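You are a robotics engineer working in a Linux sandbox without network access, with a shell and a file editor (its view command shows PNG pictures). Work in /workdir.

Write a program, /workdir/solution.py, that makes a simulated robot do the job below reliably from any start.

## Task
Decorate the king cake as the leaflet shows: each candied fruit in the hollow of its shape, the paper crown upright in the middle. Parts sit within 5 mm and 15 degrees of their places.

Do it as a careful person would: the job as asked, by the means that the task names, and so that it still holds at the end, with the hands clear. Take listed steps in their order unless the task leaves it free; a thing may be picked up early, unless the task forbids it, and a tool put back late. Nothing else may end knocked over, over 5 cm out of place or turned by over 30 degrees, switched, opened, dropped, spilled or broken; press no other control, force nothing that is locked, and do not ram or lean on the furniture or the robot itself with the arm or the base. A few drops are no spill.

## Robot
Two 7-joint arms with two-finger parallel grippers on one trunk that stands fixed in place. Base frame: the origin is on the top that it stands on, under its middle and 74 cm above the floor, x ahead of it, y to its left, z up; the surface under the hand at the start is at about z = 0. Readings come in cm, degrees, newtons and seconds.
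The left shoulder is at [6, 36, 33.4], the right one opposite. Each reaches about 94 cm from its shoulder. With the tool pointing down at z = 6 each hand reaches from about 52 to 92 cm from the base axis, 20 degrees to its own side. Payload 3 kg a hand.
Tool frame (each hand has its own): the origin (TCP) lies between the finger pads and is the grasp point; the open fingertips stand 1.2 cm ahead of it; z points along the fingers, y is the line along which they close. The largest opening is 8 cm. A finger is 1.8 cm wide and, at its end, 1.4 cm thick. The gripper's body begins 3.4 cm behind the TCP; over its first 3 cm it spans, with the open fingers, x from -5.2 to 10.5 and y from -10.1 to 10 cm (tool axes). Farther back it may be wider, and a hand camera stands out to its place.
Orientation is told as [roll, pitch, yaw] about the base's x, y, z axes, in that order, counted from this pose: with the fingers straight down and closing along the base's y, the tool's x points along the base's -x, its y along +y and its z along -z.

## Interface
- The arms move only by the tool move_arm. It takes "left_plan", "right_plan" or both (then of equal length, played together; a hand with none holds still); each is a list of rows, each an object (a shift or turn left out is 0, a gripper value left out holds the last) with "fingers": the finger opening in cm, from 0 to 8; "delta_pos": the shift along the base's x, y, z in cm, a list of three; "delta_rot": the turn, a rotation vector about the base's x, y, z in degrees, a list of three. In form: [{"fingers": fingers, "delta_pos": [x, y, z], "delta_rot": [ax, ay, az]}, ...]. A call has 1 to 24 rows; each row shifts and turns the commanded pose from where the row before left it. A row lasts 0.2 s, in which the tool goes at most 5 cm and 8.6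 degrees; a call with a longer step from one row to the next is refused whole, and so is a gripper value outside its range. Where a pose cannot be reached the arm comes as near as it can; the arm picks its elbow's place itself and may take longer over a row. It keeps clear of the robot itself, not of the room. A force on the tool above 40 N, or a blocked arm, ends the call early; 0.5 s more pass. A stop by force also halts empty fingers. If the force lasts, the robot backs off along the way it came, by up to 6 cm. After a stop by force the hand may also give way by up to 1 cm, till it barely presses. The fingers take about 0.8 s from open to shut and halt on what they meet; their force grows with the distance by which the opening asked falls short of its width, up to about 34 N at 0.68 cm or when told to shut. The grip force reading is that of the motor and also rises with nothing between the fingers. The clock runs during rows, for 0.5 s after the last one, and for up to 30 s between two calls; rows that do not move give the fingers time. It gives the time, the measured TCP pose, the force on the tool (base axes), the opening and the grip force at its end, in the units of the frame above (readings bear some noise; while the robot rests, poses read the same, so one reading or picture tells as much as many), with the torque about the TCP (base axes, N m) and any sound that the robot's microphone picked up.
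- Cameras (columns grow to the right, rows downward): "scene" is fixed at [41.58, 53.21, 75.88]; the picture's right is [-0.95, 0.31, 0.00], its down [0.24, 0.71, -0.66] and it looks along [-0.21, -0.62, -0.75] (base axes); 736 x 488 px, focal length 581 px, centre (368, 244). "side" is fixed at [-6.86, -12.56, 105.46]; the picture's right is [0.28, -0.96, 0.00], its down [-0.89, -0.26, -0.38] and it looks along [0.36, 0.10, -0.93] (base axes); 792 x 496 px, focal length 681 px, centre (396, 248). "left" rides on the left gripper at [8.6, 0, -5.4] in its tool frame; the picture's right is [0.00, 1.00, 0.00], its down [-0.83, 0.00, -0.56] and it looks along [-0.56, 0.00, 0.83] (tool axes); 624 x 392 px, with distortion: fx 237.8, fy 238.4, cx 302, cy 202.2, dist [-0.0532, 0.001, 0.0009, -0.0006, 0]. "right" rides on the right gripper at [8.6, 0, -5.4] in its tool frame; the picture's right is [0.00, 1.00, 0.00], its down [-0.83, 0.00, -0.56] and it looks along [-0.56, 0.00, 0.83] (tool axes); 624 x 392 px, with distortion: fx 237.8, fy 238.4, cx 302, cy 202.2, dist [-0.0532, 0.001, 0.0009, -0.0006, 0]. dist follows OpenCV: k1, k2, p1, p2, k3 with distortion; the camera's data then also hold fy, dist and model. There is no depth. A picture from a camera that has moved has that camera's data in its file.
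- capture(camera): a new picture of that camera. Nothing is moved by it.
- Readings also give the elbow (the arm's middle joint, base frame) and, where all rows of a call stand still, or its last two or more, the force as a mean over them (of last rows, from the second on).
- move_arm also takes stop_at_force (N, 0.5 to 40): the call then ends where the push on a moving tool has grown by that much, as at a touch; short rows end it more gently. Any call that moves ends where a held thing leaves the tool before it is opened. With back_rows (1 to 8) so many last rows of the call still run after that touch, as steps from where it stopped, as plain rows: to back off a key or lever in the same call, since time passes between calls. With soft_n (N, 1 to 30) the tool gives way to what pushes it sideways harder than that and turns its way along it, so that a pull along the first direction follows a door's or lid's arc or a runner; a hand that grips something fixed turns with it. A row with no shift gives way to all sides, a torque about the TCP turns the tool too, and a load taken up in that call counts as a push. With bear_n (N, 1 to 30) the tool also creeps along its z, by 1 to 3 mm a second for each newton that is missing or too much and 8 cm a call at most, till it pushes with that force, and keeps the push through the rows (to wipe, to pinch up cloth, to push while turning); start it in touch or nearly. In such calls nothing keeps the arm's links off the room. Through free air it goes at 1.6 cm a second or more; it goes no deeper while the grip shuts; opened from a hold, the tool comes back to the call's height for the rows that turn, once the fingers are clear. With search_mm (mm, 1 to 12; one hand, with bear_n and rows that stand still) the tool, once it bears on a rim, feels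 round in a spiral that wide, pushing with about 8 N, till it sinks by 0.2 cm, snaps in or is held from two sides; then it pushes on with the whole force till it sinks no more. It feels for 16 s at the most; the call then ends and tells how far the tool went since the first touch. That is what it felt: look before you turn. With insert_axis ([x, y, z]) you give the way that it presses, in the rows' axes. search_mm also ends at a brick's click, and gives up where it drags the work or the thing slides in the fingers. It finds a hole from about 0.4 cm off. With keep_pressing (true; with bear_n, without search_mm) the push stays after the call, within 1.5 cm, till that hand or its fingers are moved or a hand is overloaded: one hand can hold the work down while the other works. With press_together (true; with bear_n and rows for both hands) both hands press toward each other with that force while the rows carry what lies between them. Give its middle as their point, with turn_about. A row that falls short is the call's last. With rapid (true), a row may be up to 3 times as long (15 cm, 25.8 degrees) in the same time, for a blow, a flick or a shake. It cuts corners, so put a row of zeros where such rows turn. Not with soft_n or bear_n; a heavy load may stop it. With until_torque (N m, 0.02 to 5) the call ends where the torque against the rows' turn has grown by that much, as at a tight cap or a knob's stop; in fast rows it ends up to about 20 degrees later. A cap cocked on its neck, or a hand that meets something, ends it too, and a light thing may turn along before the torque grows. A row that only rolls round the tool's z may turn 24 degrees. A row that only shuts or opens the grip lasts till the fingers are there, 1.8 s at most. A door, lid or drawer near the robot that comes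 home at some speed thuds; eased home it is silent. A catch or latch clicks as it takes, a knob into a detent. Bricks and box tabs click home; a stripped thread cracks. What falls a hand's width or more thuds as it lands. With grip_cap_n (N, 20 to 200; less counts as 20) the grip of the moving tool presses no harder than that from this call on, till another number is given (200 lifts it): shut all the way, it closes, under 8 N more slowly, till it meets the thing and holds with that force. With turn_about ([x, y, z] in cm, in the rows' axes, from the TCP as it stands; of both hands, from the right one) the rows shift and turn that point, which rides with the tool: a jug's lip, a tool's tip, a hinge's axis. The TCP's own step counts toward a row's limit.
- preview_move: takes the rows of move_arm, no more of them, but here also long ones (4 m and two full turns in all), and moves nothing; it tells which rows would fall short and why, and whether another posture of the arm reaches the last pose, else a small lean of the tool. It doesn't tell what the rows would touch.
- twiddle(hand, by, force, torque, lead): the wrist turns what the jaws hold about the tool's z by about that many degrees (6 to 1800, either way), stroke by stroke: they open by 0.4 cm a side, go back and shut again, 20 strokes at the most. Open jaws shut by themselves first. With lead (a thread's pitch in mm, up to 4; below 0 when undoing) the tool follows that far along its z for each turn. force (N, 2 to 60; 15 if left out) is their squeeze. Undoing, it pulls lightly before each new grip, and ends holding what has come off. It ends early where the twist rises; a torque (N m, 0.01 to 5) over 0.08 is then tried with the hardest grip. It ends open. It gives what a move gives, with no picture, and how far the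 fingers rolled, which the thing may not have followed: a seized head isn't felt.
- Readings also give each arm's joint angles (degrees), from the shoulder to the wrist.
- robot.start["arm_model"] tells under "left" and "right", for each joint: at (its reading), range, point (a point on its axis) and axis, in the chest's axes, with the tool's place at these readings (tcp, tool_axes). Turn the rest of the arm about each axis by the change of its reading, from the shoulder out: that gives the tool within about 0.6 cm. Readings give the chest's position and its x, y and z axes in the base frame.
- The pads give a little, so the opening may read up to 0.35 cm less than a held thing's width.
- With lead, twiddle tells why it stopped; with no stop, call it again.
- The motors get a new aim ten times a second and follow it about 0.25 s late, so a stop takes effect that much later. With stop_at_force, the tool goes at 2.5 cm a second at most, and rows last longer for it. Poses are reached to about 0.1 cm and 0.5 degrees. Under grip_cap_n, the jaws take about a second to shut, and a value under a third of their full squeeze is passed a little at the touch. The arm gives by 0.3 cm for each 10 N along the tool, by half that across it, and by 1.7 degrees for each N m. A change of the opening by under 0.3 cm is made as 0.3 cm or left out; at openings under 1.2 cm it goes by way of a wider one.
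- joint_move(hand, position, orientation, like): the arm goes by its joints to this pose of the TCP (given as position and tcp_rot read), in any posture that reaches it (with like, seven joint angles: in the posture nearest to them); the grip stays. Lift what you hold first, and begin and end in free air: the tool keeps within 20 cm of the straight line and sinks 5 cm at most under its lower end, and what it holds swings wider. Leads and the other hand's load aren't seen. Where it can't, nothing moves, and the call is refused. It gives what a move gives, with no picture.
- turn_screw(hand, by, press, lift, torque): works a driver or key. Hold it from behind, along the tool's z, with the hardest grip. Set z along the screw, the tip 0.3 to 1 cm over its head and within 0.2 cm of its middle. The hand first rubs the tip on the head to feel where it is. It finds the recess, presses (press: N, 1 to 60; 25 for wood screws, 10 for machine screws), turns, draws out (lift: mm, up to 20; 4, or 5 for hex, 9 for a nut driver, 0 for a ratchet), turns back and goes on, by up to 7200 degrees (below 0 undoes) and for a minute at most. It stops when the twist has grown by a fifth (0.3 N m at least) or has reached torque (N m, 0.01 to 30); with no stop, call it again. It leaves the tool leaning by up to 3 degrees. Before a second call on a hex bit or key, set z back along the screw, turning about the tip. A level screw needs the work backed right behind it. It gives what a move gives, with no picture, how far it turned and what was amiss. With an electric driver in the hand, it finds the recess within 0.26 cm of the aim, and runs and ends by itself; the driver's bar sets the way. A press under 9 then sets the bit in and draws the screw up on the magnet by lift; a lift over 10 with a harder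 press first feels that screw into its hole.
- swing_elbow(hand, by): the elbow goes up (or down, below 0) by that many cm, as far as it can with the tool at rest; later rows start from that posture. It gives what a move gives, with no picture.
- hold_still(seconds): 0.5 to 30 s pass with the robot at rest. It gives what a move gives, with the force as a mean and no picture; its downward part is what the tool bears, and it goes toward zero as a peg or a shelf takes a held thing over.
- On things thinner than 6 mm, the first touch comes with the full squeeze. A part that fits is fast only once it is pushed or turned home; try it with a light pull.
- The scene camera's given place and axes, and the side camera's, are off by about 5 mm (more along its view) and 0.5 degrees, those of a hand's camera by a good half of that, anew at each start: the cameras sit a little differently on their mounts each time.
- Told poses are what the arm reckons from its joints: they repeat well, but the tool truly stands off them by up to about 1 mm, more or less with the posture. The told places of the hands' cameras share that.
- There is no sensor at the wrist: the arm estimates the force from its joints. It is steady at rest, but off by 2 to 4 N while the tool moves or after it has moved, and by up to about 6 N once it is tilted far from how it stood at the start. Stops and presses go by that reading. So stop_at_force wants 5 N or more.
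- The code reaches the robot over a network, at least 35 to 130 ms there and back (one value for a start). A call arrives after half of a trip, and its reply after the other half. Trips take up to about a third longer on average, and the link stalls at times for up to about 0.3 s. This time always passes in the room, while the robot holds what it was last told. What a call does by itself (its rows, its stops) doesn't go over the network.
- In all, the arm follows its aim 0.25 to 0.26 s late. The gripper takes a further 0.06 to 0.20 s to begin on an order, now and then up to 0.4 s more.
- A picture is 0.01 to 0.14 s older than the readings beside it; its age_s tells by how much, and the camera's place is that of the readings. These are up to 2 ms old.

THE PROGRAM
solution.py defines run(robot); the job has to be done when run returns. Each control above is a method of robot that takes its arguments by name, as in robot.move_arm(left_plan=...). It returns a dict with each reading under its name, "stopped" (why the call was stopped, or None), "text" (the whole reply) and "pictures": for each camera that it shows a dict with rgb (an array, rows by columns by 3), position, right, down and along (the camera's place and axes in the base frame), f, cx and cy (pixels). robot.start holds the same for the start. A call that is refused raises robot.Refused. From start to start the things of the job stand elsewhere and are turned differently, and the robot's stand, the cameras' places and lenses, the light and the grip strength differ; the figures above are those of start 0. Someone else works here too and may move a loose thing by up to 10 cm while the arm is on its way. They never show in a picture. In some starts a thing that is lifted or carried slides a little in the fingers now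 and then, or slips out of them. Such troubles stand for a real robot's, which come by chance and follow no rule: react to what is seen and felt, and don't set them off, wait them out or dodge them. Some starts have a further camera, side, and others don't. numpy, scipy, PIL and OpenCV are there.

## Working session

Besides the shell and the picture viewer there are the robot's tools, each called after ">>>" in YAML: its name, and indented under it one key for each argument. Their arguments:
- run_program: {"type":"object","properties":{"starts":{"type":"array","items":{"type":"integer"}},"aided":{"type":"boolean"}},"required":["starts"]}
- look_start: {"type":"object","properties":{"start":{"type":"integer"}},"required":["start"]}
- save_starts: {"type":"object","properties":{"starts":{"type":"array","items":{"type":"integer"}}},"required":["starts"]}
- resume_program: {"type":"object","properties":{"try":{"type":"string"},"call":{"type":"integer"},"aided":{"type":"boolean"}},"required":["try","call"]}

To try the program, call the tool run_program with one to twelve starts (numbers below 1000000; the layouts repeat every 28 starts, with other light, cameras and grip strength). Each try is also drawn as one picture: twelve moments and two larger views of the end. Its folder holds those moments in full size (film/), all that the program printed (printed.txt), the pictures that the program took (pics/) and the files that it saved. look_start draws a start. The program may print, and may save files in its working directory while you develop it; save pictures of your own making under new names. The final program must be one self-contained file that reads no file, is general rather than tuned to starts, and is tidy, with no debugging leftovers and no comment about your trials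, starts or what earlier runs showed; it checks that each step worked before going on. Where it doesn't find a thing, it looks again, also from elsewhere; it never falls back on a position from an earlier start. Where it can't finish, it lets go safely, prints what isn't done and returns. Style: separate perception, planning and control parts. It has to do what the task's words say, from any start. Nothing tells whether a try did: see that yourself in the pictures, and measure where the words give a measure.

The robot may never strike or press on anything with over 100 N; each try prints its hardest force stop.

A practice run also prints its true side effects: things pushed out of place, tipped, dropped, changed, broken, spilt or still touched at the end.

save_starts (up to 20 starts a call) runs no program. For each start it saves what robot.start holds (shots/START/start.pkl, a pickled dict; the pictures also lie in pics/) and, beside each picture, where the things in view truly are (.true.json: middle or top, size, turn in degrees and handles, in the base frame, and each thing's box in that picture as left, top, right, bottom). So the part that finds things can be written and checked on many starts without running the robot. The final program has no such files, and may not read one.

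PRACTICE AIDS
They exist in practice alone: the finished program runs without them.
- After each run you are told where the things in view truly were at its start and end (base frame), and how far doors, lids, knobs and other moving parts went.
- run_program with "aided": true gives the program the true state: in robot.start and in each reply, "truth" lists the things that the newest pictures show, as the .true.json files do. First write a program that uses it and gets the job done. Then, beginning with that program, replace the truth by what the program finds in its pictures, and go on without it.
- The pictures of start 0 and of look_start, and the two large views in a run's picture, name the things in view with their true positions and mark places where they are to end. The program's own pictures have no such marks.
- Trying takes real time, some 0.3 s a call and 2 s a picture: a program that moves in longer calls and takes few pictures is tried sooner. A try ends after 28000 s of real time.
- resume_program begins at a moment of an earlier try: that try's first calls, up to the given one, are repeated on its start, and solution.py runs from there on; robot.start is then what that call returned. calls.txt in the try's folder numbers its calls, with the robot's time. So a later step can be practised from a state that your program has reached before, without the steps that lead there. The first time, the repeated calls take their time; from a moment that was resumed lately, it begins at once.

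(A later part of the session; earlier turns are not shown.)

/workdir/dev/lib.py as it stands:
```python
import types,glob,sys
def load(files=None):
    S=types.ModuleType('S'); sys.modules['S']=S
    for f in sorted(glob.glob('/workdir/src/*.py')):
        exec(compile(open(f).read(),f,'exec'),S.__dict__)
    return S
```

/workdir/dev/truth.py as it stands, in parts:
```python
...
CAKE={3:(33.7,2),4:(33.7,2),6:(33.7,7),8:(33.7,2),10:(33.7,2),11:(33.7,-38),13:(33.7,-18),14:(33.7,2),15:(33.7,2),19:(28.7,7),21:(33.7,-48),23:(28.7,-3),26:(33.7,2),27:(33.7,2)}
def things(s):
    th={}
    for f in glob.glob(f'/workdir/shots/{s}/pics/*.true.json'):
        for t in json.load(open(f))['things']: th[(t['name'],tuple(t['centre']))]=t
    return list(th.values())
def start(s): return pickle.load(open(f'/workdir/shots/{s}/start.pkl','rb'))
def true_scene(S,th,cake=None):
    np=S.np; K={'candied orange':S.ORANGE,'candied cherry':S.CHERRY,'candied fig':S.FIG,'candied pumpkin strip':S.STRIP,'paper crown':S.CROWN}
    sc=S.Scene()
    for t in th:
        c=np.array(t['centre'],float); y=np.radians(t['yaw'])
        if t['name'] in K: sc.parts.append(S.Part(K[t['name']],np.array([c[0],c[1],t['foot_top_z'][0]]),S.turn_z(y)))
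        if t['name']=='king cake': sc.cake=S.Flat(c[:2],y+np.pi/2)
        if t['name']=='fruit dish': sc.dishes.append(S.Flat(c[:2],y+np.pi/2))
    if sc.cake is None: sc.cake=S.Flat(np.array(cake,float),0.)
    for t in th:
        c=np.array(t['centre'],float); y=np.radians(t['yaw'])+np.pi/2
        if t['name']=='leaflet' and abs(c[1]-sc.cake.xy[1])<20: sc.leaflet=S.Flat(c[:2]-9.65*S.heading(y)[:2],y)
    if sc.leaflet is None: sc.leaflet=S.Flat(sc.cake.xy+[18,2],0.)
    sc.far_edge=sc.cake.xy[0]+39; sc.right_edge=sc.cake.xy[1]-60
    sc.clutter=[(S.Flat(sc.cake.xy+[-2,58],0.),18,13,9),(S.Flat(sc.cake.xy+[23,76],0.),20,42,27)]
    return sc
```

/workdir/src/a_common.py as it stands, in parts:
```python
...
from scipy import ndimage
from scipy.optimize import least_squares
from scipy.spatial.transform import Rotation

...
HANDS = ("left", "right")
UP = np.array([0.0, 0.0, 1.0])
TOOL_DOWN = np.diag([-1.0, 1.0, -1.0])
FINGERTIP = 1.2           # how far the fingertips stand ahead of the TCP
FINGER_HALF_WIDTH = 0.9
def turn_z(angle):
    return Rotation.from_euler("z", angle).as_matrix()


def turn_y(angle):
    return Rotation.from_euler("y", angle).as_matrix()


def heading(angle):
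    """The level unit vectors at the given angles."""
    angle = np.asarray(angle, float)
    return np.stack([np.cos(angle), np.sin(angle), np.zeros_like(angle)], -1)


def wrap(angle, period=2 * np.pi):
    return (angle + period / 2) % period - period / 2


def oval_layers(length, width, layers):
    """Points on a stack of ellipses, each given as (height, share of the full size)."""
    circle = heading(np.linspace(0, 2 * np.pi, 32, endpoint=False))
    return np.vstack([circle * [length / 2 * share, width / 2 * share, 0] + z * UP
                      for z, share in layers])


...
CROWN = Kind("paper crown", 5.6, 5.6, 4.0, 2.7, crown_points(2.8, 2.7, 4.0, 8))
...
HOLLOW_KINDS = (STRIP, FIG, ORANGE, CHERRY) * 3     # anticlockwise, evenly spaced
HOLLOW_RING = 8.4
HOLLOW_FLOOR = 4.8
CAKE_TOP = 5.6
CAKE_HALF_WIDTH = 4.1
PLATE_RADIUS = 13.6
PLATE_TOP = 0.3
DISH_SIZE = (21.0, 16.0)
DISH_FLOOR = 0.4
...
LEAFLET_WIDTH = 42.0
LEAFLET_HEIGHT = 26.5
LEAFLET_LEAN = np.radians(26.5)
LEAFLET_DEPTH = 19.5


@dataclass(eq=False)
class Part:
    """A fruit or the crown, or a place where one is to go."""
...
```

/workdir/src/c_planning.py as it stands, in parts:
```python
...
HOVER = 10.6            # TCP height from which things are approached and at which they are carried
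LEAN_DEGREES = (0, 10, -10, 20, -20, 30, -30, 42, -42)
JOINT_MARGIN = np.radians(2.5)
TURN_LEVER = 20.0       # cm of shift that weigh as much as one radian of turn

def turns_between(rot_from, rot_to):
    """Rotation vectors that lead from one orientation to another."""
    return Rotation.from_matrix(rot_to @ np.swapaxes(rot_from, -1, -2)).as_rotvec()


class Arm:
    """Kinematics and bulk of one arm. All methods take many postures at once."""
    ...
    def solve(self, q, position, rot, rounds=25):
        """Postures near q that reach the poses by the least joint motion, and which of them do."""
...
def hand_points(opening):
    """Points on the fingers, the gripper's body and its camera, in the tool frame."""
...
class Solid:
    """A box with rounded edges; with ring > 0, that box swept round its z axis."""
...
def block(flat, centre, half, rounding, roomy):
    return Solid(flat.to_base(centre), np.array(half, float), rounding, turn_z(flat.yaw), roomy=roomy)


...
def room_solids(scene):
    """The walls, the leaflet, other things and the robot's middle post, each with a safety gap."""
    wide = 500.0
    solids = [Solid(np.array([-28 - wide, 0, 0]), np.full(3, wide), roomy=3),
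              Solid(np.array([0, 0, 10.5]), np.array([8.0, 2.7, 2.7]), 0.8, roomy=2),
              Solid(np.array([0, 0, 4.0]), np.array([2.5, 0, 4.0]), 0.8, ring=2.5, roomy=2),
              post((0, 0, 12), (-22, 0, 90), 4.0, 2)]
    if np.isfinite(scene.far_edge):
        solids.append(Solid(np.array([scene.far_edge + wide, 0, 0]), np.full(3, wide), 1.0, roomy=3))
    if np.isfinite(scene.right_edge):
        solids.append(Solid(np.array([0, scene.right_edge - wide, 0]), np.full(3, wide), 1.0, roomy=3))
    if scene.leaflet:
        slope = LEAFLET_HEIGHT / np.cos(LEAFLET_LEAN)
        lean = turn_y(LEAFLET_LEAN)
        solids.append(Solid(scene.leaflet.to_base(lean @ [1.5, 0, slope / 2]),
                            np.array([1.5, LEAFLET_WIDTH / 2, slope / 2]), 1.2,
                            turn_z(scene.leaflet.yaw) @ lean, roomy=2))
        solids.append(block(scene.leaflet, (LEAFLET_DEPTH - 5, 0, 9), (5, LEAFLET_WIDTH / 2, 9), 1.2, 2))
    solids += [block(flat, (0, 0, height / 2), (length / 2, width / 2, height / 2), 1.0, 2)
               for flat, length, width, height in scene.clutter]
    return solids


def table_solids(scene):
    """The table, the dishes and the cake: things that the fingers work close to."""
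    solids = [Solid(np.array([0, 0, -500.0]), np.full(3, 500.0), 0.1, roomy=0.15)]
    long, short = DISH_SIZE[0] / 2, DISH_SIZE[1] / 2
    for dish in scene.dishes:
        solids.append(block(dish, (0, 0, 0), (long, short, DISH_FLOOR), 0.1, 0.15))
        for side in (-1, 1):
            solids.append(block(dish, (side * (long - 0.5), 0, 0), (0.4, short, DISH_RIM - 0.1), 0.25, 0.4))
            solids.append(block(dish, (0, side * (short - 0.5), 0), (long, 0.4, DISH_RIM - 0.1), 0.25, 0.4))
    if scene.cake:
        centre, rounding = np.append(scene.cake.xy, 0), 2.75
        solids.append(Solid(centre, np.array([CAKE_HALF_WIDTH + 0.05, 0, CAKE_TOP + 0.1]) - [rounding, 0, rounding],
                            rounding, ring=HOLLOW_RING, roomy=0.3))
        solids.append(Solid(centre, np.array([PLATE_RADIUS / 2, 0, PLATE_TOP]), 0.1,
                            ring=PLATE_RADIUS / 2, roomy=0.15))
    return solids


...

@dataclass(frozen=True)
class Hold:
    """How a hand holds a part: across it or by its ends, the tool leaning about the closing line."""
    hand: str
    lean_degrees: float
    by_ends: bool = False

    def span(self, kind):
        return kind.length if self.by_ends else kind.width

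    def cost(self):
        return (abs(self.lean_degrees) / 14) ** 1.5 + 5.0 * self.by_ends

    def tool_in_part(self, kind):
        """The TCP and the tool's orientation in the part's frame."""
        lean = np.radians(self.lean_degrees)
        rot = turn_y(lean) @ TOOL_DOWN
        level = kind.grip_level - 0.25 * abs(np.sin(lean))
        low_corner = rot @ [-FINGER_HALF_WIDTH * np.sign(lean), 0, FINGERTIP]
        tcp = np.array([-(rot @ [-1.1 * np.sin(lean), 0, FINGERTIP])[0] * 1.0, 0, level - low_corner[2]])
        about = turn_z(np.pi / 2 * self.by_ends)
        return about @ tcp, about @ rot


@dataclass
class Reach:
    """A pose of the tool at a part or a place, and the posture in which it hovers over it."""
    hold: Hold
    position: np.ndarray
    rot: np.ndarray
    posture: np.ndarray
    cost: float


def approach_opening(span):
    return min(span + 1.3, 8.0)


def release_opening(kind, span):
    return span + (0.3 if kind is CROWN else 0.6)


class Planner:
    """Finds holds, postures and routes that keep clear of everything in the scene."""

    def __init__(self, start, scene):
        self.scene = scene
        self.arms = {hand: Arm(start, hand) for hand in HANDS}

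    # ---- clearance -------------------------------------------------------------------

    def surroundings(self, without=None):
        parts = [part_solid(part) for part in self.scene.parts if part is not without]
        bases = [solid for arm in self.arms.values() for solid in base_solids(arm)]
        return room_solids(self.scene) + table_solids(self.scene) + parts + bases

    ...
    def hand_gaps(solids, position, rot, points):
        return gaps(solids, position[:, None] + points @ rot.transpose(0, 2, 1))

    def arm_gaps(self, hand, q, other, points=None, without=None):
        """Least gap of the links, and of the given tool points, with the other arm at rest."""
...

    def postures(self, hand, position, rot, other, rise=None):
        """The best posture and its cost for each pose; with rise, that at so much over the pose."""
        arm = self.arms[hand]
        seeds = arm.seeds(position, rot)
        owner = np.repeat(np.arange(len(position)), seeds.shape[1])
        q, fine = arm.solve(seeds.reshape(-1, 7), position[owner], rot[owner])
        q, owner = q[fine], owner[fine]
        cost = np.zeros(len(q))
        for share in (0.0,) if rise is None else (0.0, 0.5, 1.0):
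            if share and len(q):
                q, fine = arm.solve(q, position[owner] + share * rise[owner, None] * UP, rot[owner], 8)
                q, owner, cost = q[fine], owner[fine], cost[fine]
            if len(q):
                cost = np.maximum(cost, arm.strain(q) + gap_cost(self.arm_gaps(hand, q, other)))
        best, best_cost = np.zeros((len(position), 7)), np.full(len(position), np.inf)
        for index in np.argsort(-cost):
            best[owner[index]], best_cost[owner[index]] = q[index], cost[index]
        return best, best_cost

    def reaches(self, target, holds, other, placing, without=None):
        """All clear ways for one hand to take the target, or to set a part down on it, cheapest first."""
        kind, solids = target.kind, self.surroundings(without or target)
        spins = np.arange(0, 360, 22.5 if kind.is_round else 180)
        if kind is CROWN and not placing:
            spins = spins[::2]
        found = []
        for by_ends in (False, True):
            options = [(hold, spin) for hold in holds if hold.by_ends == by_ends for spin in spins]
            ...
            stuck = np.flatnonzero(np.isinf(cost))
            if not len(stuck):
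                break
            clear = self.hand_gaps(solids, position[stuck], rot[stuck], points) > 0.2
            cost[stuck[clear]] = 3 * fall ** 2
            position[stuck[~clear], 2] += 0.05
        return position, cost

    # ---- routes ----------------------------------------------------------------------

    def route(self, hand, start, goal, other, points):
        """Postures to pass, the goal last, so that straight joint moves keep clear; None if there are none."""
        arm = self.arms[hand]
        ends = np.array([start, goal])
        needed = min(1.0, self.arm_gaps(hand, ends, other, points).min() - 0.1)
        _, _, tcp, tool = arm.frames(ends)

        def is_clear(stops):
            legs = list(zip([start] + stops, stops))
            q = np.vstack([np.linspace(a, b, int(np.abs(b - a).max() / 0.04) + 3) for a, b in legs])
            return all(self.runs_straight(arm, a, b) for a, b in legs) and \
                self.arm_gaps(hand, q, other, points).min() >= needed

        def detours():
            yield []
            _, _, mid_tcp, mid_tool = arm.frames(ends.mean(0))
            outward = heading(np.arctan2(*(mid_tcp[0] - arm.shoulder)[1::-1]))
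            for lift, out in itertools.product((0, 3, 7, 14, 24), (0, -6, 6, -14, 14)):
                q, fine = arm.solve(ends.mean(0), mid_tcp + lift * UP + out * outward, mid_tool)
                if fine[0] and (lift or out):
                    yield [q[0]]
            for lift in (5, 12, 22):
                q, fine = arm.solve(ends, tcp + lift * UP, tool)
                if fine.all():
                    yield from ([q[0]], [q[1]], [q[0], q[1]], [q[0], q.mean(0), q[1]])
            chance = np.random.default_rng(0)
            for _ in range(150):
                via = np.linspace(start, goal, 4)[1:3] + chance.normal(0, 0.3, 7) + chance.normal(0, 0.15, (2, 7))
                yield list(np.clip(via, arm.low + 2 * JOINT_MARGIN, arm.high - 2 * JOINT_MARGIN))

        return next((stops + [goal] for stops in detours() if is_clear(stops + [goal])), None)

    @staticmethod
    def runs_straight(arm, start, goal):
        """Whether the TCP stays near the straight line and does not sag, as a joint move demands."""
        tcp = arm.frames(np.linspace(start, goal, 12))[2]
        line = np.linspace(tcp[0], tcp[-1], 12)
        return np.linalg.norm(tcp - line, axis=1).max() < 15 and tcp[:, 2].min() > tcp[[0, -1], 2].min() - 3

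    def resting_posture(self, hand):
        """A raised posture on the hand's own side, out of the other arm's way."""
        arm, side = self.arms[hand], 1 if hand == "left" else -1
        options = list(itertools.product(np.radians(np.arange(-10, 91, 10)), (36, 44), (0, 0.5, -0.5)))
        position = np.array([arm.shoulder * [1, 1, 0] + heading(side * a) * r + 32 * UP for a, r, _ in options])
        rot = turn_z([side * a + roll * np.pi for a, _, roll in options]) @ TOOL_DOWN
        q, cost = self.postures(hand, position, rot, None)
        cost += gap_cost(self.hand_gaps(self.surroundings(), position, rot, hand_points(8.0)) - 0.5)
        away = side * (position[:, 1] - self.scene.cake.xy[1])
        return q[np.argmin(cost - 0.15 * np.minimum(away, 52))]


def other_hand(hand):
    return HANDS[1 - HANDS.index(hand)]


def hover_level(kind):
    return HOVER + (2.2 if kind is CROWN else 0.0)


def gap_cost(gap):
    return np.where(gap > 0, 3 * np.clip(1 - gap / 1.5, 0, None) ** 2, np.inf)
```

View /workdir/dev/t.png

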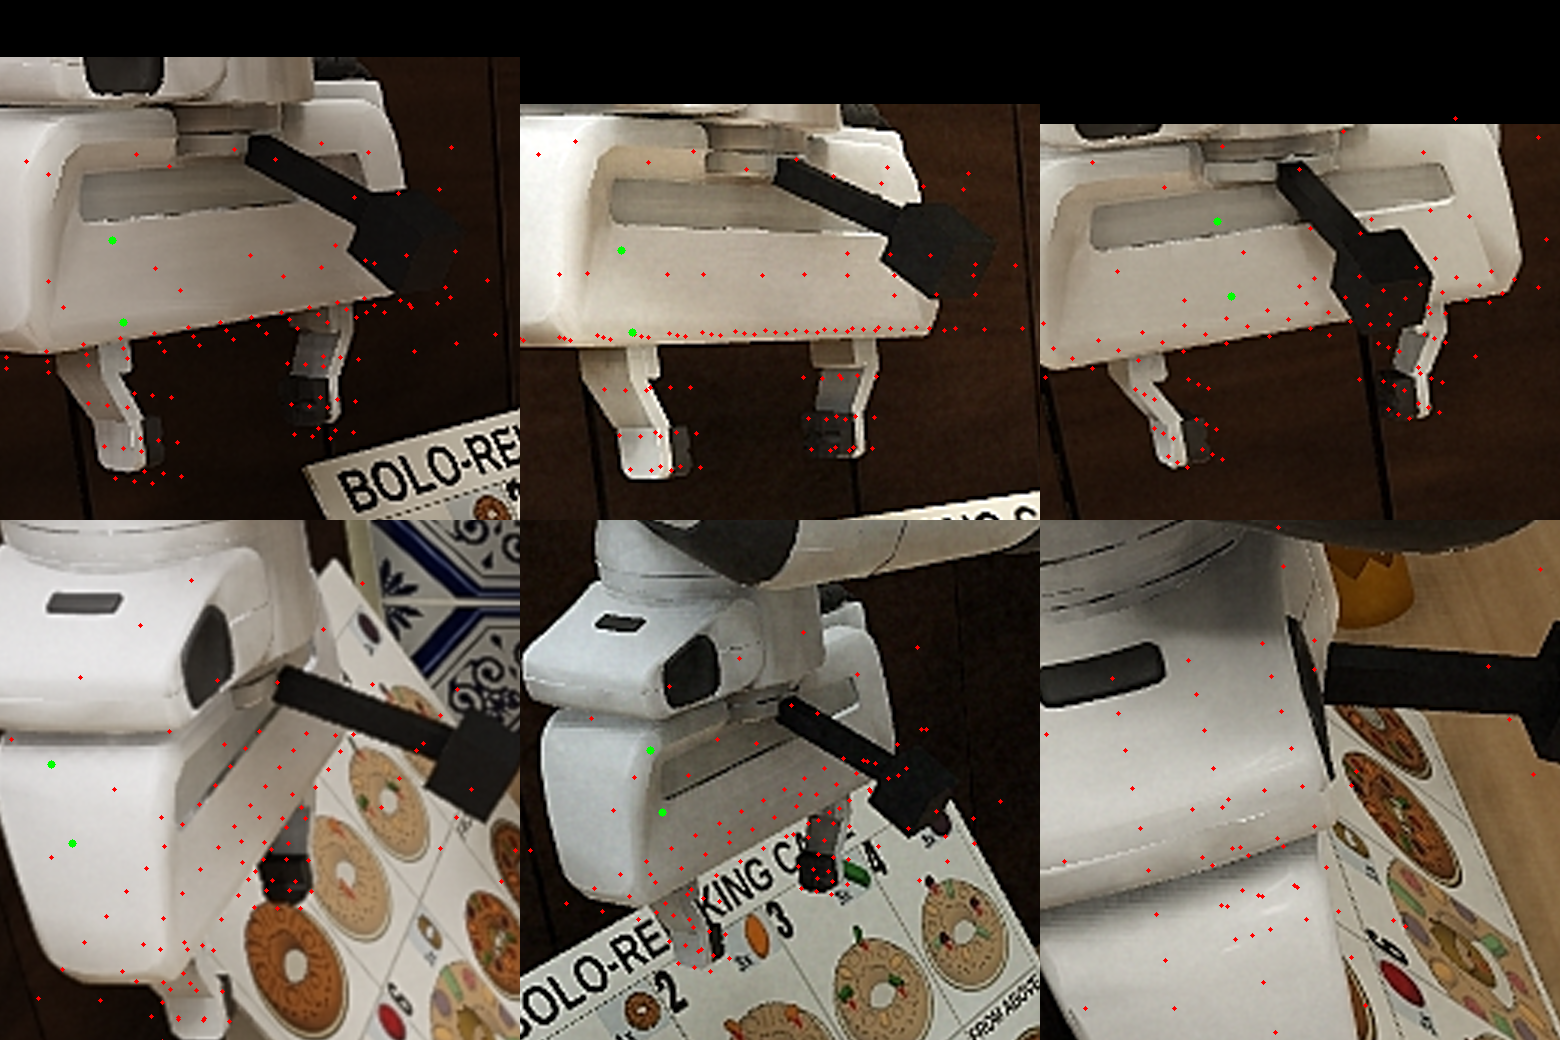

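```bash
cd /workdir && head -c 3500 runs/004_start0/printed.txt; echo; python3 - <<'E'
import pickle
L=pickle.load(open('runs/004_start0/log.pkl','rb'))
tag,cam,r,last=L[3]
print(tag,cam,{k:v for k,v in r['pictures'][cam].items() if k!='rgb'})
print(r['truth'][:3] if isinstance(r['truth'],list) else r['truth'].keys())
print(r.keys())
print(last['text'])
E
```

```text
left 1.6 [38.0, 15.03, 24.98] [-0.3, -0.2, 0.1] F [1.7, 0.0, -0.7] open 8.02 0.0 q [32.6, -22.3, 0.7, 155.3, 0.5, 46.7, 32.9] None []
---- (37.9, 15.2) 0
left 3.0 [37.91, 15.16, 8.98] [0.1, 0.2, -3.8] F [1.8, 0.2, -0.3] open 3.38 0.0 q [31.9, 4.5, 1.2, 159.2, -0.3, 16.4, 29.5] None []
left 4.5 [37.89, 15.13, 1.91] [0.1, 0.2, -3.9] F [1.4, 0.5, -1.7] open 3.38 0.1 q [32.5, 19.7, 0.3, 156.2, -1.6, 4.2, 30.5] None []
left 5.9 [37.89, 15.14, 1.93] [0.1, 0.1, -3.9] F [1.5, 0.5, -1.9] open 2.58 0.1 q [32.5, 19.7, 0.3, 156.3, -1.6, 4.2, 30.5] None []
left 6.9 [37.9, 15.17, 1.99] [0.1, 0.1, -3.9] F [2.1, 0.5, -1.9] open 2.28 0.1 q [32.5, 19.6, 0.3, 156.3, -1.6, 4.3, 30.5] None []
left 7.9 [37.9, 15.17, 1.99] [0.1, 0.1, -3.9] F [2.1, 0.4, -1.7] open 2.01 0.6 q [32.5, 19.6, 0.3, 156.3, -1.6, 4.3, 30.5] None []
left 9.1 [37.9, 15.17, 1.99] [0.1, 0.1, -3.9] F [2.2, 0.4, -1.8] open 1.86 9.3 q [32.5, 19.6, 0.3, 156.3, -1.6, 4.3, 30.5] None []
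('candied orange', [37.9, 15.2, 1.2], -4.0, 0, [0.4, 1.9], {})
left 10.7 [37.88, 15.23, 11.02] [0.1, 0.1, -3.9] F [0.1, 2.3, -2.4] open 1.86 9.1 q [31.4, 0.2, 1.7, 159.7, -0.1, 20.2, 29.3] None []
('candied orange', [37.9, 15.2, 10.2], -4.0, 0, [9.4, 10.9], {})
left 13.0 [37.91, -0.69, 10.93] [0.4, 0.2, 60.0] F [0.7, 1.4, -0.4] open 1.86 8.7 q [45.8, 13.3, 2.9, 139.9, -0.9, 27.1, 109.5] None []
[37.9        -0.72538661] ('candied orange', [37.9, -0.7, 10.1], 60.0, 0, [9.3, 10.9], {})
left 14.3 [37.94, -0.73, 7.37] [0.3, 0.3, 59.8] F [-0.3, 1.9, -1.6] open 1.86 9.1 q [48.6, 18.8, 0.3, 139.3, 0.6, 22.1, 108.1] None []
('candied orange', [37.9, -0.7, 6.6], 60.0, 0, [5.8, 7.3], {})
left 15.2 [37.97, -0.71, 6.95] [0.3, 0.3, 59.8] F [0.5, 1.5, -1.0] open 1.86 9.4 q [48.6, 19.4, 0.3, 139.3, 0.6, 21.5, 108.1] None []
('candied orange', [37.9, -0.7, 6.1], 60.0, 0, [5.4, 6.9], {})
left 16.5 [37.84, -0.69, 6.97] [0.3, 0.3, 59.8] F [0.8, 1.3, -1.7] open 2.77 0.0 q [48.7, 19.3, 0.3, 139.4, 0.6, 21.4, 108.2] None []
('candied orange', [37.9, -0.7, 5.6], 59.0, 0, [4.8, 6.3], {})
left 17.8 [37.95, -0.69, 12.06] [0.3, 0.3, 59.8] F [1.1, -1.1, -2.7] open 2.77 0.1 q [48.6, 11.7, 0.3, 140.0, 0.6, 28.5, 108.2] None []
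('candied orange', [37.9, -0.7, 5.6], 59.0, 0, [4.8, 6.3], {})
---- (32.5, 14.2) 1
left 19.5 [32.43, 14.14, 8.98] [-0.5, -0.2, 20.7] F [0.5, 0.5, -0.7] open 2.77 0.2 q [39.4, 0.0, 0.2, 166.4, 0.4, 13.1, 59.9] None []
left 21.1 [32.52, 14.16, 1.97] [-0.3, -0.1, 20.9] F [0.9, 1.0, 0.1] open 2.77 0.1 q [39.3, 17.5, 0.0, 162.8, -0.2, -0.5, 60.5] None []
left 22.8 [32.52, 14.16, 1.98] [-0.3, -0.2, 20.9] F [0.8, 1.0, -0.1] open 0.0 25.5 q [39.4, 17.5, 0.0, 162.8, -0.2, -0.6, 60.5] None []
left 24.0 [32.52, 14.16, 1.99] [-0.3, -0.2, 20.9] F [0.9, 1.0, -0.1] open 0.0 25.4 q [39.4, 17.5, 0.0, 162.8, -0.2, -0.6, 60.5] None []
('candied fig', [26.4, 13.0, 1.8], -3.0, 0, [0.4, 3.2], {})
left 25.6 [32.48, 14.25, 10.92] [-0.3, -0.2, 20.9] F [0.6, -0.6, -1.3] open 0.0 26.0 q [39.2, -4.7, 0.3, 166.7, 0.0, 17.6, 60.3] None []
('candied fig', [26.4, 13.0, 1.8], -3.0, 0, [0.4, 3.2], {})
left 27.5 [42.12, -8.05, 10.97] [0.3, 0.2, 0.3] F [2.9, 2.4, -2.7] open 0.0 25.2 q [44.2, 23.6, 6.3, 122.9, -4.6, 34.1, 54.1] None []
[42.1 -8. ] ('candied orange', [37.9, -0.7, 5.6], 59.0, 0, [4.8, 6.3], {})
left 28.8 [42.11, -7.99, 7.39] [0.1, 0.1, 0.4] F [-0.3, 1.3, -1.3] open 0.0 25.8 q [44.6, 28.0, 5.7, 122.6, -5.4, 29.7, 54.8] None []
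('candied orange', [37.9, -0.7, 5.6], 59.0, 0, [4.8, 6.3], {})
left 29.8 [42.07, -7.98, 7.0] [0.1, 0.1, 0.4] F [0.0,
lift left {'position': array([29.33, 15.88, 16.42]), 'right': array([0.0681, 0.9977, 0.002 ]), 'down': array([ 0.8259, -0.0574,  0.561 ]), 'along': array([ 0.5598, -0.0366, -0.8278]), 'f': 237.8, 'cx': 302.0, 'cy': 202.2, 'fy': 238.4, 'dist': array([-0.0532,  0.001 ,  0.0009, -0.0006,  0.    ]), 'model': 'radial', 'age_s': 0.038}
[{'name': 'candied orange', 'centre': [25.5, 19.3, 1.2], 'size': [3.7, 2.0, 1.5], 'yaw': 29.0, 'tilt': 0, 'foot_top_z': [0.4, 1.9]}, {'name': 'candied cherry', 'centre': [29.9, -40.5, 1.4], 'size': [2.2, 2.2, 1.9], 'yaw': -3.0, 'tilt': 0, 'foot_top_z': [0.4, 2.3]}, {'name': 'candied pumpkin strip', 'centre': [32.5, 14.2, 1.1], 'size': [3.7, 1.4, 1.4], 'yaw': 21.0, 'tilt': 0, 'foot_top_z': [0.4, 1.9]}]
dict_keys(['stopped', 'text', 'taken', 'truth', 'pictures'])
time_s: 10.7
left_position: [37.88, 15.23, 11.02]
left_tcp_rot: [0.1, 0.1, -3.9]
left_ft_force: [0.1, 2.3, -2.4]
left_moment: [-0.15, 0.01, -0.11]
left_opening: 1.86
left_grip_force: 9.1
left_joint angles: [31.4, 0.2, 1.7, 159.7, -0.1, 20.2, 29.3]
left_elbow: [13.0, 31.4, 64.99]
right_position: [38.46, -56.05, 28.59]
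right_tcp_rot: [0.0, 0.0, 0.1]
right_ft_force: [-0.1, -0.6, 0.2]
right_moment: [0.18, 0.1, -0.01]
right_opening: 8.02
right_grip_force: 0.1
right_joint angles: [-33.0, -26.1, 1.3, 152.4, 0.7, 53.6, -32.3]
right_elbow: [0.71, -32.3, 65.4]
left joints allow a turn about the tool's z of: [230.0, -90.0]
chest position: [0.01, -0.0, 33.4]
chest axes: [[1.0, 0.0, 0.0], [0.0, 1.0, 0.0], [0.0, 0.0, 1.0]]
```

```bash
cd /workdir && python3 - <<'E'
import re
s=open('src/a_common.py').read()
a=s.index('@dataclass(eq=False)\nclass Part:')
s=s[:a]+'''PLACE_TOLERANCE = 0.4
TURN_TOLERANCE = np.radians(11)


@dataclass(eq=False)
class Part:
    """A fruit or the crown, or a seat where one is to go."""
    kind: Kind
    foot: np.ndarray
    rot: np.ndarray

    @property
    def yaw(self):
        return np.arctan2(self.rot[1, 0], self.rot[0, 0])

    @property
    def middle(self):
        return self.foot + self.rot[:, 2] * self.kind.height / 2

    def points(self):
        return self.foot + self.kind.outline @ self.rot.T

    def misfit(self, other):
        """How far it lies from the other's place, and how far it is turned or tilted from it."""
        turn = 0.0 if self.kind.is_round else abs(wrap(self.yaw - other.yaw, np.pi))
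        tilt = np.arccos(np.clip(self.rot[:, 2] @ other.rot[:, 2], -1, 1))
        return np.linalg.norm(self.middle - other.middle), max(turn, tilt)

    def sits_in(self, seat):
        shift, turn = self.misfit(seat)
        return self.kind is seat.kind and shift < PLACE_TOLERANCE and turn < TURN_TOLERANCE


@dataclass(eq=False)
class Flat:
    """The level pose of something that stands on the table."""
    xy: np.ndarray
    yaw: float

    def to_base(self, local):
        return np.asarray(local, float) @ turn_z(self.yaw).T + np.append(self.xy, 0)

    def to_local(self, points):
        return (np.asarray(points, float) - np.append(self.xy, 0)) @ turn_z(self.yaw)


def cake_seats(cake):
    """The twelve seats of the fruits and, last, that of the crown."""
    angles = np.arange(len(HOLLOW_KINDS)) * 2 * np.pi / len(HOLLOW_KINDS)
    seats = [Part(kind, cake.to_base(heading(a) * HOLLOW_RING + HOLLOW_FLOOR * UP), turn_z(cake.yaw + a))
             for kind, a in zip(HOLLOW_KINDS, angles)]
    return seats + [Part(CROWN, cake.to_base(PLATE_TOP * UP), turn_z(cake.yaw))]


@dataclass
class Scene:
    """What is known of the table and of all that stands on it."""
    cake: Flat = None
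    seats: list = field(default_factory=list)
    dishes: list = field(default_factory=list)
    parts: list = field(default_factory=list)
    leaflets: list = field(default_factory=list)  # the middle of each one's front edge; x leads behind it
    far_edge: float = np.inf                      # x of the wall ahead
    right_edge: float = -np.inf                   # y of the wall on the right
    left_edge: float = np.inf                     # y from which on other things stand on the table

    def put_cake(self, cake):
        """Takes a new pose of the cake; its seats and what lies on it go along."""
        if self.cake is None:
            self.seats = cake_seats(cake)
        else:
            for part in self.seats + [part for part in self.parts if self.is_on_cake(part.foot)]:
                part.foot = cake.to_base(self.cake.to_local(part.foot))
                part.rot = turn_z(cake.yaw - self.cake.yaw) @ part.rot
        self.cake = cake

    def is_on_cake(self, point):
        return np.linalg.norm(point[:2] - self.cake.xy) < HOLLOW_RING + CAKE_HALF_WIDTH

    def dish_under(self, point):
        return next((dish for dish in self.dishes
                     if np.all(np.abs(dish.to_local(point)[:2]) < np.array(DISH_SIZE) / 2)), None)

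    def level_under(self, point):
        """The height at which a part would rest there."""
        from_middle = np.linalg.norm(point[:2] - self.cake.xy)
        if abs(from_middle - HOLLOW_RING) < CAKE_HALF_WIDTH - 1:
            in_hollow = any(np.linalg.norm(seat.foot[:2] - point[:2]) < 0.8 for seat in self.seats)
            return HOLLOW_FLOOR if in_hollow else CAKE_TOP
        if from_middle < PLATE_RADIUS:
            return PLATE_TOP
        return DISH_FLOOR if self.dish_under(point) else 0.0

    def empty_seats(self, kind):
        return [seat for seat in self.seats
                if seat.kind is kind and not any(part.sits_in(seat) for part in self.parts)]

    def loose_parts(self, kind):
        return [part for part in self.parts
                if part.kind is kind and not any(part.sits_in(seat) for seat in self.seats)]
'''
s=s.replace("LEAFLET_DEPTH = 19.5\n\n\nPLACE_TOL","LEAFLET_DEPTH = 19.5\nPLACE_TOL")
s=s.replace('''def turn_y(angle):
    return Rotation.from_euler("y", angle).as_matrix()
''','''def turn_y(angle):
    return Rotation.from_euler("y", angle).as_matrix()


def turn_x(angle):
    return Rotation.from_euler("x", angle).as_matrix()


def turns_between(rot_from, rot_to):
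    """Rotation vectors that lead from one orientation to another."""
    return Rotation.from_matrix(rot_to @ np.swapaxes(rot_from, -1, -2)).as_rotvec()
''')
s=s.replace('''def oval_layers(''','''def other_hand(hand):
    return HANDS[1 - HANDS.index(hand)]


def tool_pose(reply, hand):
    """The TCP and the tool's orientation, as a reply of the robot tells them."""
    turn = Rotation.from_euler("xyz", reply[f"{hand}_tcp_rot"], degrees=True)
    return np.array(reply[f"{hand}_position"], float), turn.as_matrix() @ TOOL_DOWN


def oval_layers(''',1)
open('src/a_common.py','w').write(s)

s=open('src/c_planning.py').read()
s=s.replace('''def turns_between(rot_from, rot_to):
    """Rotation vectors that lead from one orientation to another."""
    return Rotation.from_matrix(rot_to @ np.swapaxes(rot_from, -1, -2)).as_rotvec()


''','')
s=s.replace('''def other_hand(hand):
    return HANDS[1 - HANDS.index(hand)]


''','')
a=s.index('    if scene.leaflet:'); b=s.index('def table_solids')
s=s[:a]+'''    if np.isfinite(scene.left_edge):
        solids.append(Solid(np.array([16 + wide, scene.left_edge + wide, 0]),
                            np.array([wide, wide, CLUTTER_HEIGHT]), roomy=2))
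    slope, lean = LEAFLET_HEIGHT / np.cos(LEAFLET_LEAN), turn_y(LEAFLET_LEAN)
    for leaflet in scene.leaflets:
        solids.append(Solid(leaflet.to_base(lean @ [1.5, 0, slope / 2]),
                            np.array([1.5, LEAFLET_WIDTH / 2, slope / 2]), 1.2, turn_z(leaflet.yaw) @ lean, roomy=2))
        solids.append(block(leaflet, (LEAFLET_DEPTH - 5, 0, 9), (5, LEAFLET_WIDTH / 2, 9), 1.2, 2))
    return solids


'''+s[b:]
s=s.replace("JOINT_MARGIN =","HIGH_LEVEL = 36.0       # TCP height that clears everything on the table\nCLUTTER_HEIGHT = 12.0\nJOINT_MARGIN =",1)

a=s.index('@dataclass(frozen=True)\nclass Hold'); b=s.index('class Planner:')
s=s[:a]+'''@dataclass(frozen=True)
class Hold:
    """How a hand holds a part: across it or by its ends, the tool leaning about the closing line."""
    hand: str
    lean_degrees: float
    by_ends: bool = False

    def span(self, kind):
        return kind.length if self.by_ends else kind.width

    def cost(self):
        return (abs(self.lean_degrees) / 14) ** 1.5 + 5.0 * self.by_ends

    def tool_in_part(self, kind, dodge):
        """The TCP and the tool's orientation in the part's frame."""
        lean, bank, skew = np.radians([self.lean_degrees, dodge.bank_degrees, dodge.skew_degrees])
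        rot = turn_y(lean) @ TOOL_DOWN
        pad = rot @ [-1.1 * np.sin(lean), 0, FINGERTIP]
        low_corner = rot @ [-FINGER_HALF_WIDTH * np.sign(lean), 0, FINGERTIP]
        level = kind.grip_level - 0.25 * abs(np.sin(lean)) + 1.3 * abs(np.sin(bank))
        about = turn_z(np.pi / 2 * self.by_ends + skew)
        tcp = turn_x(bank) @ [-pad[0], 0, -low_corner[2]] + level * UP
        return about @ tcp, about @ turn_x(bank) @ rot


@dataclass(frozen=True)
class Dodge:
    """A small departure from the plain way to take a part, for where room is short."""
    cost: float = 0.0
    slack: float = 1.3      # how much wider than the part the fingers come down
    bank_degrees: float = 0.0
    skew_degrees: float = 0.0


PLAIN = (Dodge(),)
DODGES = (Dodge(1.5, 0.7), Dodge(2.0, 1.3, 7), Dodge(2.0, 1.3, -7),
          Dodge(2.5, 1.4, 0, 18), Dodge(2.5, 1.4, 0, -18),
          *(Dodge(4.5, 1.4, bank, skew) for bank in (7, -7) for skew in (18, -18)))


@dataclass
class Reach:
    """A pose of the tool in the frame of a part or a seat, and the posture that hovers over it."""
    hold: Hold
    tcp: np.ndarray
    tool: np.ndarray
    opening: float
    posture: np.ndarray
    cost: float

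    def pose(self, target):
        return target.foot + target.rot @ self.tcp, target.rot @ self.tool


@dataclass
class Transfer:
    part: Part
    seat: Part
    pick: Reach
    place: Reach

    @property
    def cost(self):
        return self.pick.hold.cost() + self.pick.cost + self.place.cost


def hover_over(position, kind):
    """The point over the given TCP position from which it is approached."""
    level = HOVER + (2.2 if kind is CROWN else 0.0)
    return position + np.maximum(level - position[..., 2:], 3.5) * UP


def release_opening(kind, span):
    return span + (0.3 if kind is CROWN else 0.6)


def gap_cost(gap):
    return np.where(gap > 0, 3 * np.clip(1 - gap / 1.5, 0, None) ** 2, np.inf)


'''+s[b:]
s=s.replace('''        self.arms = {hand: Arm(start, hand) for hand in HANDS}
''','''        self.arms = {hand: Arm(start, hand) for hand in HANDS}
        self.mounts = {hand: camera_mount(start, hand) for hand in HANDS}
        self.rest = {}
''')
a=s.index('    def reaches('); b=s.index('    # ---- routes')
s=s[:a]+'''    def choose_rest(self):
        """For each arm a raised posture on its own side, out of the other one's way."""
        for hand, side in zip(HANDS, (1, -1)):
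            options = list(itertools.product(np.radians(np.arange(-10, 91, 10)), (36, 44), (0, 0.5, -0.5)))
            position = np.array([self.arms[hand].shoulder * [1, 1, 0] + heading(side * bearing) * stretch
                                 for bearing, stretch, _ in options]) + HIGH_LEVEL * UP
            rot = turn_z([side * bearing + roll * np.pi for bearing, _, roll in options]) @ TOOL_DOWN
            q, cost = self.postures(hand, position, rot, None)
            cost += gap_cost(self.hand_gaps(self.surroundings(), position, rot, hand_points(8.0)) - 0.5)
            away = side * (position[:, 1] - self.scene.cake.xy[1])
            self.rest[hand] = q[np.argmin(cost - 0.15 * np.minimum(away, 52))]

    def viewpoints(self, hand, point, distance, slants_degrees=(5, 20, 34)):
        """Costs, bearings and postures from which the hand's camera sees the point from above, cheapest first."""
        offset, axes = self.mounts[hand]
        aim = axes @ [0, -np.sin(0.1), np.cos(0.1)]
        own_slant = np.arctan2(-aim[0], aim[2])
        bearing, slant = np.radians(list(itertools.product(range(0, 360, 30), slants_degrees))).T
        rot = turn_z(bearing) @ turn_y(own_slant - slant) @ TOOL_DOWN
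        position = point - rot @ (offset + distance * aim)
        q, cost = self.postures(hand, position, rot, self.rest[other_hand(hand)])
        cost += gap_cost(self.hand_gaps(self.surroundings(), position, rot, hand_points(8.0)) - 1) + 2 * slant
        return [(cost[i], bearing[i], q[i]) for i in np.argsort(cost) if np.isfinite(cost[i])]

    # ---- holds -----------------------------------------------------------------------

    def reaches(self, target, holds, placing, without, dodges=PLAIN):
        """All clear ways to take the target, or to set a part down on it, cheapest first."""
        kind, solids, found = target.kind, self.surroundings(without), []
        spins = np.arange(0, 360, 180 if not kind.is_round else 45 if kind is CROWN and not placing else 22.5)
        for hand, by_ends, dodge in itertools.product(HANDS, (False, True), dodges):
            group = [hold for hold in holds if hold.hand == hand and hold.by_ends == by_ends]
            if not group:
                continue
            poses = [hold.tool_in_part(kind, dodge) for hold in group]
            frames = target.rot @ turn_z(np.radians(spins))
            position = target.foot + np.vstack([frames @ tcp for tcp, _ in poses])
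            rot = np.vstack([frames @ tool for _, tool in poses])
            span = group[0].span(kind)
            opening = release_opening(kind, span) if placing else span + dodge.slack
            points, cost = hand_points(opening), np.full(len(position), dodge.cost)
            if placing:
                position, cost = self.lowest_clear(solids, position, rot, points, kind)
            rise = hover_over(position, kind) - position
            shares = (0.5, 1.0) if placing else (0.0, 0.5, 1.0)
            cost += gap_cost(np.min([self.hand_gaps(solids, position + share * rise, rot, points)
                                     for share in shares], 0))
            clear = np.flatnonzero(np.isfinite(cost))
            if len(clear):
                q, strain = self.postures(hand, position[clear], rot[clear], self.rest[other_hand(hand)],
                                          rise[clear, 2], without)
                found += [Reach(group[i // len(spins)], target.rot.T @ (position[i] - target.foot),
                                target.rot.T @ rot[i], opening, posture, cost[i] + extra)
                          for i, posture, extra in zip(clear, q, strain) if np.isfinite(extra)]
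        return sorted(found, key=lambda reach: reach.cost)

    def lowest_clear(self, solids, position, rot, points, kind):
        """Raises each pose till the fingers clear the cake; the part falls the rest of the way."""
        position, cost = position + 0.05 * UP, np.full(len(position), np.inf)
        for fall in np.arange(0.05, 1.3 if kind is CROWN else 1.0, 0.05):
            stuck = np.flatnonzero(np.isinf(cost))
            if not len(stuck):
                break
            clear = self.hand_gaps(solids, position[stuck], rot[stuck], points) > 0.2
            cost[stuck[clear]] = 3 * fall ** 2
            position[stuck[~clear], 2] += 0.05
        return position, cost

    def is_clear(self, reach, part):
        """Whether the open hand still fits round the part where it is now."""
        position, rot = reach.pose(part)
        way = np.linspace(position, hover_over(position, part.kind), 4)
        return self.hand_gaps(self.surroundings(part), way, np.tile(rot, (4, 1, 1)),
                              hand_points(reach.opening)).min() > -0.2

    def transfers(self, parts, seats, postures):
        """Transfers of parts of one kind to its seats; the first is the one to begin with."""
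        kind = parts[0].kind
        holds = [Hold(hand, lean, by_ends) for hand in HANDS for lean in LEAN_DEGREES
                 for by_ends in ((False,) if kind.is_round else (False, True))]
        picks = [self.reaches(part, holds, False, part) for part in parts]
        for part, found in zip(parts, picks):
            if min((reach.hold.cost() + reach.cost for reach in found), default=np.inf) > 5:
                found += self.reaches(part, holds, False, part, DODGES)
        tenants = [next((part for part in parts if part.misfit(seat)[0] < kind.length), None) for seat in seats]
        places = [self.reaches(seat, holds, True, tenant) for seat, tenant in zip(seats, tenants)]
        table = {}
        for (i, part), (j, seat) in itertools.product(enumerate(parts), enumerate(seats)):
            options = [Transfer(part, seat, pick, place) for pick in picks[i] for place in places[j]
                       if pick.hold == place.hold and tenants[j] in (None, part)]
            table[i, j] = sorted(options, key=effort)[:6]
        prices = np.array([[effort(table[i, j][0]) if table[i, j] else 1000 for j in range(len(seats))]
                           for i in range(len(parts))])

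        def needs_other_hand(pair):
            hand = table[pair][0].pick.hold.hand
            return np.abs(postures[other_hand(hand)] - self.rest[other_hand(hand)]).max() > 0.2

        pairs = [pair for pair in zip(*linear_sum_assignment(prices)) if table[pair]]
        return [option for pair in sorted(pairs, key=needs_other_hand) for option in table[pair]]

'''+s[b:]
a=s.index('    def resting_posture')
s=s[:a].rstrip()+'''


def effort(transfer):
    """The cost of a transfer, with the joint motion that the carrying takes."""
    return transfer.cost + 0.5 * np.linalg.norm(transfer.pick.posture - transfer.place.posture)


def camera_mount(start, hand):
    """The place and the axes of a hand's camera in its tool frame."""
    position, rot = tool_pose(start, hand)
    picture = start["pictures"][hand]
    axes = np.column_stack([picture["right"], picture["down"], picture["along"]])
    return rot.T @ (picture["position"] - position), rot.T @ axes
'''
s=s.replace("def postures(self, hand, position, rot, other, rise=None):","def postures(self, hand, position, rot, other, rise=None, without=None):")
s=s.replace("gap_cost(self.arm_gaps(hand, q, other)))","gap_cost(self.arm_gaps(hand, q, other, without=without)))")
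s=s.replace("""        def is_clear(stops):""","""        def is_free(stops):""").replace("if is_clear(stops + [goal])","if is_free(stops + [goal])")
open('src/c_planning.py','w').write(s)
s=open('src/a_common.py').read()
s=s.replace("from scipy.optimize import least_squares","from scipy.optimize import least_squares, linear_sum_assignment")
open('src/a_common.py','w').write(s)

s=open('dev/truth.py').read()
s=s.replace("sc.cake=S.Flat(c[:2],y+np.pi/2)","sc.put_cake(S.Flat(c[:2],y+np.pi/2))").replace("sc.cake=S.Flat(np.array(cake,float),0.)","sc.put_cake(S.Flat(np.array(cake,float),0.))")
s=s.replace("sc.leaflet=S.Flat(c[:2]-9.65*S.heading(y)[:2],y)","sc.leaflets=[S.Flat(c[:2]-9.65*S.heading(y)[:2],y)]").replace("if sc.leaflet is None: sc.leaflet=S.Flat(sc.cake.xy+[18,2],0.)","if not sc.leaflets: sc.leaflets=[S.Flat(sc.cake.xy+[18,2],0.)]")
s=re.sub(r"    sc.clutter=.*\n","    sc.left_edge=sc.cake.xy[1]+50; sc.leaflets.append(S.Flat(sc.cake.xy+[13,76],0.))\n",s)
open('dev/truth.py','w').write(s)
E
cat > dev/feas.py <<'E'
import sys,time,itertools; sys.path.insert(0,'dev')
import lib,truth,numpy as np
S=lib.load(); np.set_printoptions(precision=1,suppress=True,linewidth=200)
for s in map(int,sys.argv[1:]):
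    t0=time.time(); sc=truth.true_scene(S,truth.things(s),truth.CAKE.get(s)); P=S.Planner(truth.start(s),sc)
    P.choose_rest(); out=[]; q=dict(P.rest)
    for k in S.LEAFLET_STEPS:
        while sc.empty_seats(k):
            T=P.transfers(sc.loose_parts(k),sc.empty_seats(k),q)
            if not T: out.append('NONE'); break
            t=T[0]; h=t.pick.hold; o=S.other_hand(h.hand); q[o]=P.rest[o]
            r0=P.route(h.hand,q[h.hand],t.pick.posture,q[o],S.hand_points(t.pick.opening))
            rt=P.route(h.hand,t.pick.posture,t.place.posture,q[o],S.hand_points(k.width))
            out.append(f"{h.hand[0]}{h.lean_degrees:+d}{'E' if h.by_ends else ''}:{t.cost:.0f}"+''.join('' if r and len(r)==1 else c+str(len(r) if r else 'X') for c,r in (('a',r0),('/',rt))))
            t.part.foot=t.seat.foot; t.part.rot=t.seat.rot; q[h.hand]=t.place.posture
        out.append('|')
    print(s,' '.join(out),'%.0fs'%(time.time()-t0),flush=True)
E
export OMP_NUM_THREADS=1; (python3 dev/feas.py 0 2 3 10 > dev/f1.txt 2>&1 & python3 dev/feas.py 17 18 19 23 > dev/f2.txt 2>&1; wait); cat dev/f1.txt dev/f2.txt
```

```text
0 r+0:1a2 r+10:5 l+0:1 | l+10:3 r+0:1a2 r+0:1 | r+0:2 r+0:1 l-10:2a2 | l+20:3 r+0:1a2 r+0:1 | r+30:12a2/2 | 14s
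2 l+20:4 l+0:2 l+0:1 | l+0:1 l+0:1/2 r+0:1aX | r-10:3a3/3 l+0:1a2 l+0:1 | l-10:2 l+0:1a2 l-10:2 | l-10:6aX/X | 19s
3 r+42:10a2 r+0:2 l+10:2a3 | l+0:1 r+0:1a2 r+0:1 | r+0:1 r-10:2 l+0:1a2 | l+0:1 r-10:2a2 r-20:3 | l+10:5a2 | 14s
10 r+0:2a2/3 l+0:2a2 l+0:1 | l+0:1 l+0:1/2 r+0:1a2 | r+0:1 l+0:1a2 l+0:1 | l-10:2 l+0:1 r+0:1a2 | l-10:4aX/3 | 17s
17 r+20:9a2/2 r+10:4 r+0:1 | r+0:1 r+0:1 l+0:1a2 | l+0:1 r+0:1 r+10:2 | r+0:1 r-10:2 l-10:2a3 | r+0:4 | 15s
18 r+42:9aX r+0:3/3 l+10:3a3 | l+0:1 r+20:5aX r+0:2a2 | r+0:1 r+20:3 l+0:1a2 | l+0:1 r-10:2aX/3 r+20:3 | l+20:7aX/X | 26s
19 l+30:5 l+0:1 r+0:2aX | r+0:1a2/3 l+0:1a2 l-10:2 | l+0:1 l+0:1 r-20:4aX/2 | r-10:2a3/3 l+0:1a2 l+0:2/2 | l+42:11 | 18s
23 r+30:6a2/2 r+20:5 r+0:1 | r+0:1 r+10:2 l+0:1a2 | l-10:2 r+10:2 r-20:4 | r+0:1 r-10:2 l-10:2aX | l+0:5a2 | 13s
```

```bash
cd /workdir && python3 - <<'E'
s=open('src/c_planning.py').read()
a=s.index('    def route('); b=s.index('def effort(')
s=s[:a]+'''    def route(self, hand, start, goal, other, points):
        """Postures to pass, the goal last, so that straight joint moves keep clear; None if there are none."""
        nodes = np.vstack([start, goal, self.detours(hand, start, goal)])
        room = self.arm_gaps(hand, nodes, other, points)
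        keep = np.flatnonzero((room > 1.1) | (np.arange(len(nodes)) < 2))
        nodes, room = nodes[keep], np.minimum(room[keep] - 0.1, 1.0)
        lengths = np.linalg.norm((nodes[:, None] - nodes) * JOINT_WEIGHTS, axis=2) + 0.5
        free = set()
        for _ in range(250):
            _, before = dijkstra(lengths, indices=1, return_predecessors=True)
            if before[0] < 0:
                break
            legs = [(0, before[0])]
            while legs[-1][1] != 1:
                legs.append((legs[-1][1], before[legs[-1][1]]))
            for a, b in (leg for leg in legs if leg not in free):
                way = np.linspace(nodes[a], nodes[b], int(np.abs(nodes[b] - nodes[a]).max() / 0.04) + 3)
                if self.arm_gaps(hand, way, other, points).min() < min(room[a], room[b]):
                    lengths[a, b] = lengths[b, a] = np.inf
                    break
                free.add((a, b))
            else:
                return [stop for a, b in legs for stop in self.straight_legs(hand, nodes[a], nodes[b])]
        return None

    def detours(self, hand, start, goal):
        """Postures over and beside the direct way."""
        arm, chance = self.arms[hand], np.random.default_rng(0)
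        along = np.linspace(start, goal, 5)
        _, _, tcp, tool = arm.frames(along)
        outward = heading(np.arctan2(tcp[:, 1] - arm.shoulder[1], tcp[:, 0] - arm.shoulder[0]))
        shifts = [lift * UP + out * outward for lift in (3, 8, 16, 28) for out in (0, -8, 8)]
        q, fine = arm.solve(np.vstack([along] * len(shifts)), np.vstack([tcp + shift for shift in shifts]),
                            np.vstack([tool] * len(shifts)))
        strays = q[chance.integers(len(q), size=40)] + chance.normal(0, 0.3, (40, 7))
        return np.vstack([q[fine], np.clip(strays, arm.low + 2 * JOINT_MARGIN, arm.high - 2 * JOINT_MARGIN)])

    def straight_legs(self, hand, start, goal):
        """Splits a joint move till the TCP stays near a straight line and does not sag on any leg."""
        tcp = self.arms[hand].frames(np.linspace(start, goal, 12))[2]
        bulge = np.linalg.norm(tcp - np.linspace(tcp[0], tcp[-1], 12), axis=1).max()
        if bulge < 14 and tcp[:, 2].min() > tcp[[0, -1], 2].min() - 3:
            return [goal]
        middle = (start + goal) / 2
        return self.straight_legs(hand, start, middle) + self.straight_legs(hand, middle, goal)


'''+s[b:]
s=s.replace("JOINT_MARGIN =","JOINT_WEIGHTS = np.array([1.5, 1.5, 1.2, 1.0, 0.6, 0.6, 0.4])\nJOINT_MARGIN =",1)
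open('src/c_planning.py','w').write(s)
s=open('src/a_common.py').read()
s=s.replace("from scipy.spatial.transform","from scipy.sparse.csgraph import dijkstra\nfrom scipy.spatial.transform")
open('src/a_common.py','w').write(s)
E
export OMP_NUM_THREADS=1; (python3 dev/feas.py 0 2 3 10 > dev/f1.txt 2>&1 & python3 dev/feas.py 17 18 19 23 > dev/f2.txt 2>&1; wait); cat dev/f1.txt dev/f2.txt
```

```text
0 r+0:1a2 r+10:5 l+0:1 | l+10:3 r+0:1a2 r+0:1 | r+0:2 r+0:1 l-10:2a2 | l+20:3 r+0:1a2 r+0:1 | r+30:12a2/2 | 15s
2 l+20:4 l+0:2 l+0:1 | l+0:1 l+0:1/2 r+0:1aX | r-10:3a2/2 l+0:1a2 l+0:1 | l-10:2 l+0:1a2 l-10:2 | l-10:6aX/X | 17s
3 r+42:10a2 r+0:2 l+10:2a3 | l+0:1 r+0:1a2 r+0:1 | r+0:1 r-10:2 l+0:1a2 | l+0:1 r-10:2a2 r-20:3 | l+10:5a2 | 15s
10 r+0:2a2/2 l+0:2a2 l+0:1 | l+0:1 l+0:1/2 r+0:1a2 | r+0:1 l+0:1a2 l+0:1 | l-10:2 l+0:1 r+0:1a2 | l-10:4aX/2 | 15s
17 r+20:9a2/2 r+10:4 r+0:1 | r+0:1 r+0:1 l+0:1a2 | l+0:1 r+0:1 r+10:2 | r+0:1 r-10:2 l-10:2a2 | r+0:4 | 15s
18 r+42:9aX r+0:3/2 l+10:3a3 | l+0:1 r+20:5aX r+0:2a2 | r+0:1 r+20:3 l+0:1a2 | l+0:1 r-10:2aX/2 r+20:3 | l+20:7aX/X | 24s
19 l+30:5 l+0:1 r+0:2aX | r+0:1a2/2 l+0:1a2 l-10:2 | l+0:1 l+0:1 r-20:4aX/2 | r-10:2a2/2 l+0:1a2 l+0:2/2 | l+42:11 | 16s
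23 r+30:6a2/3 r+20:5 r+0:1 | r+0:1 r+10:2 l+0:1a2 | l-10:2 r+10:2 r-20:4 | r+0:1 r-10:2 l-10:2a3 | l+0:5a2 | 14s
```

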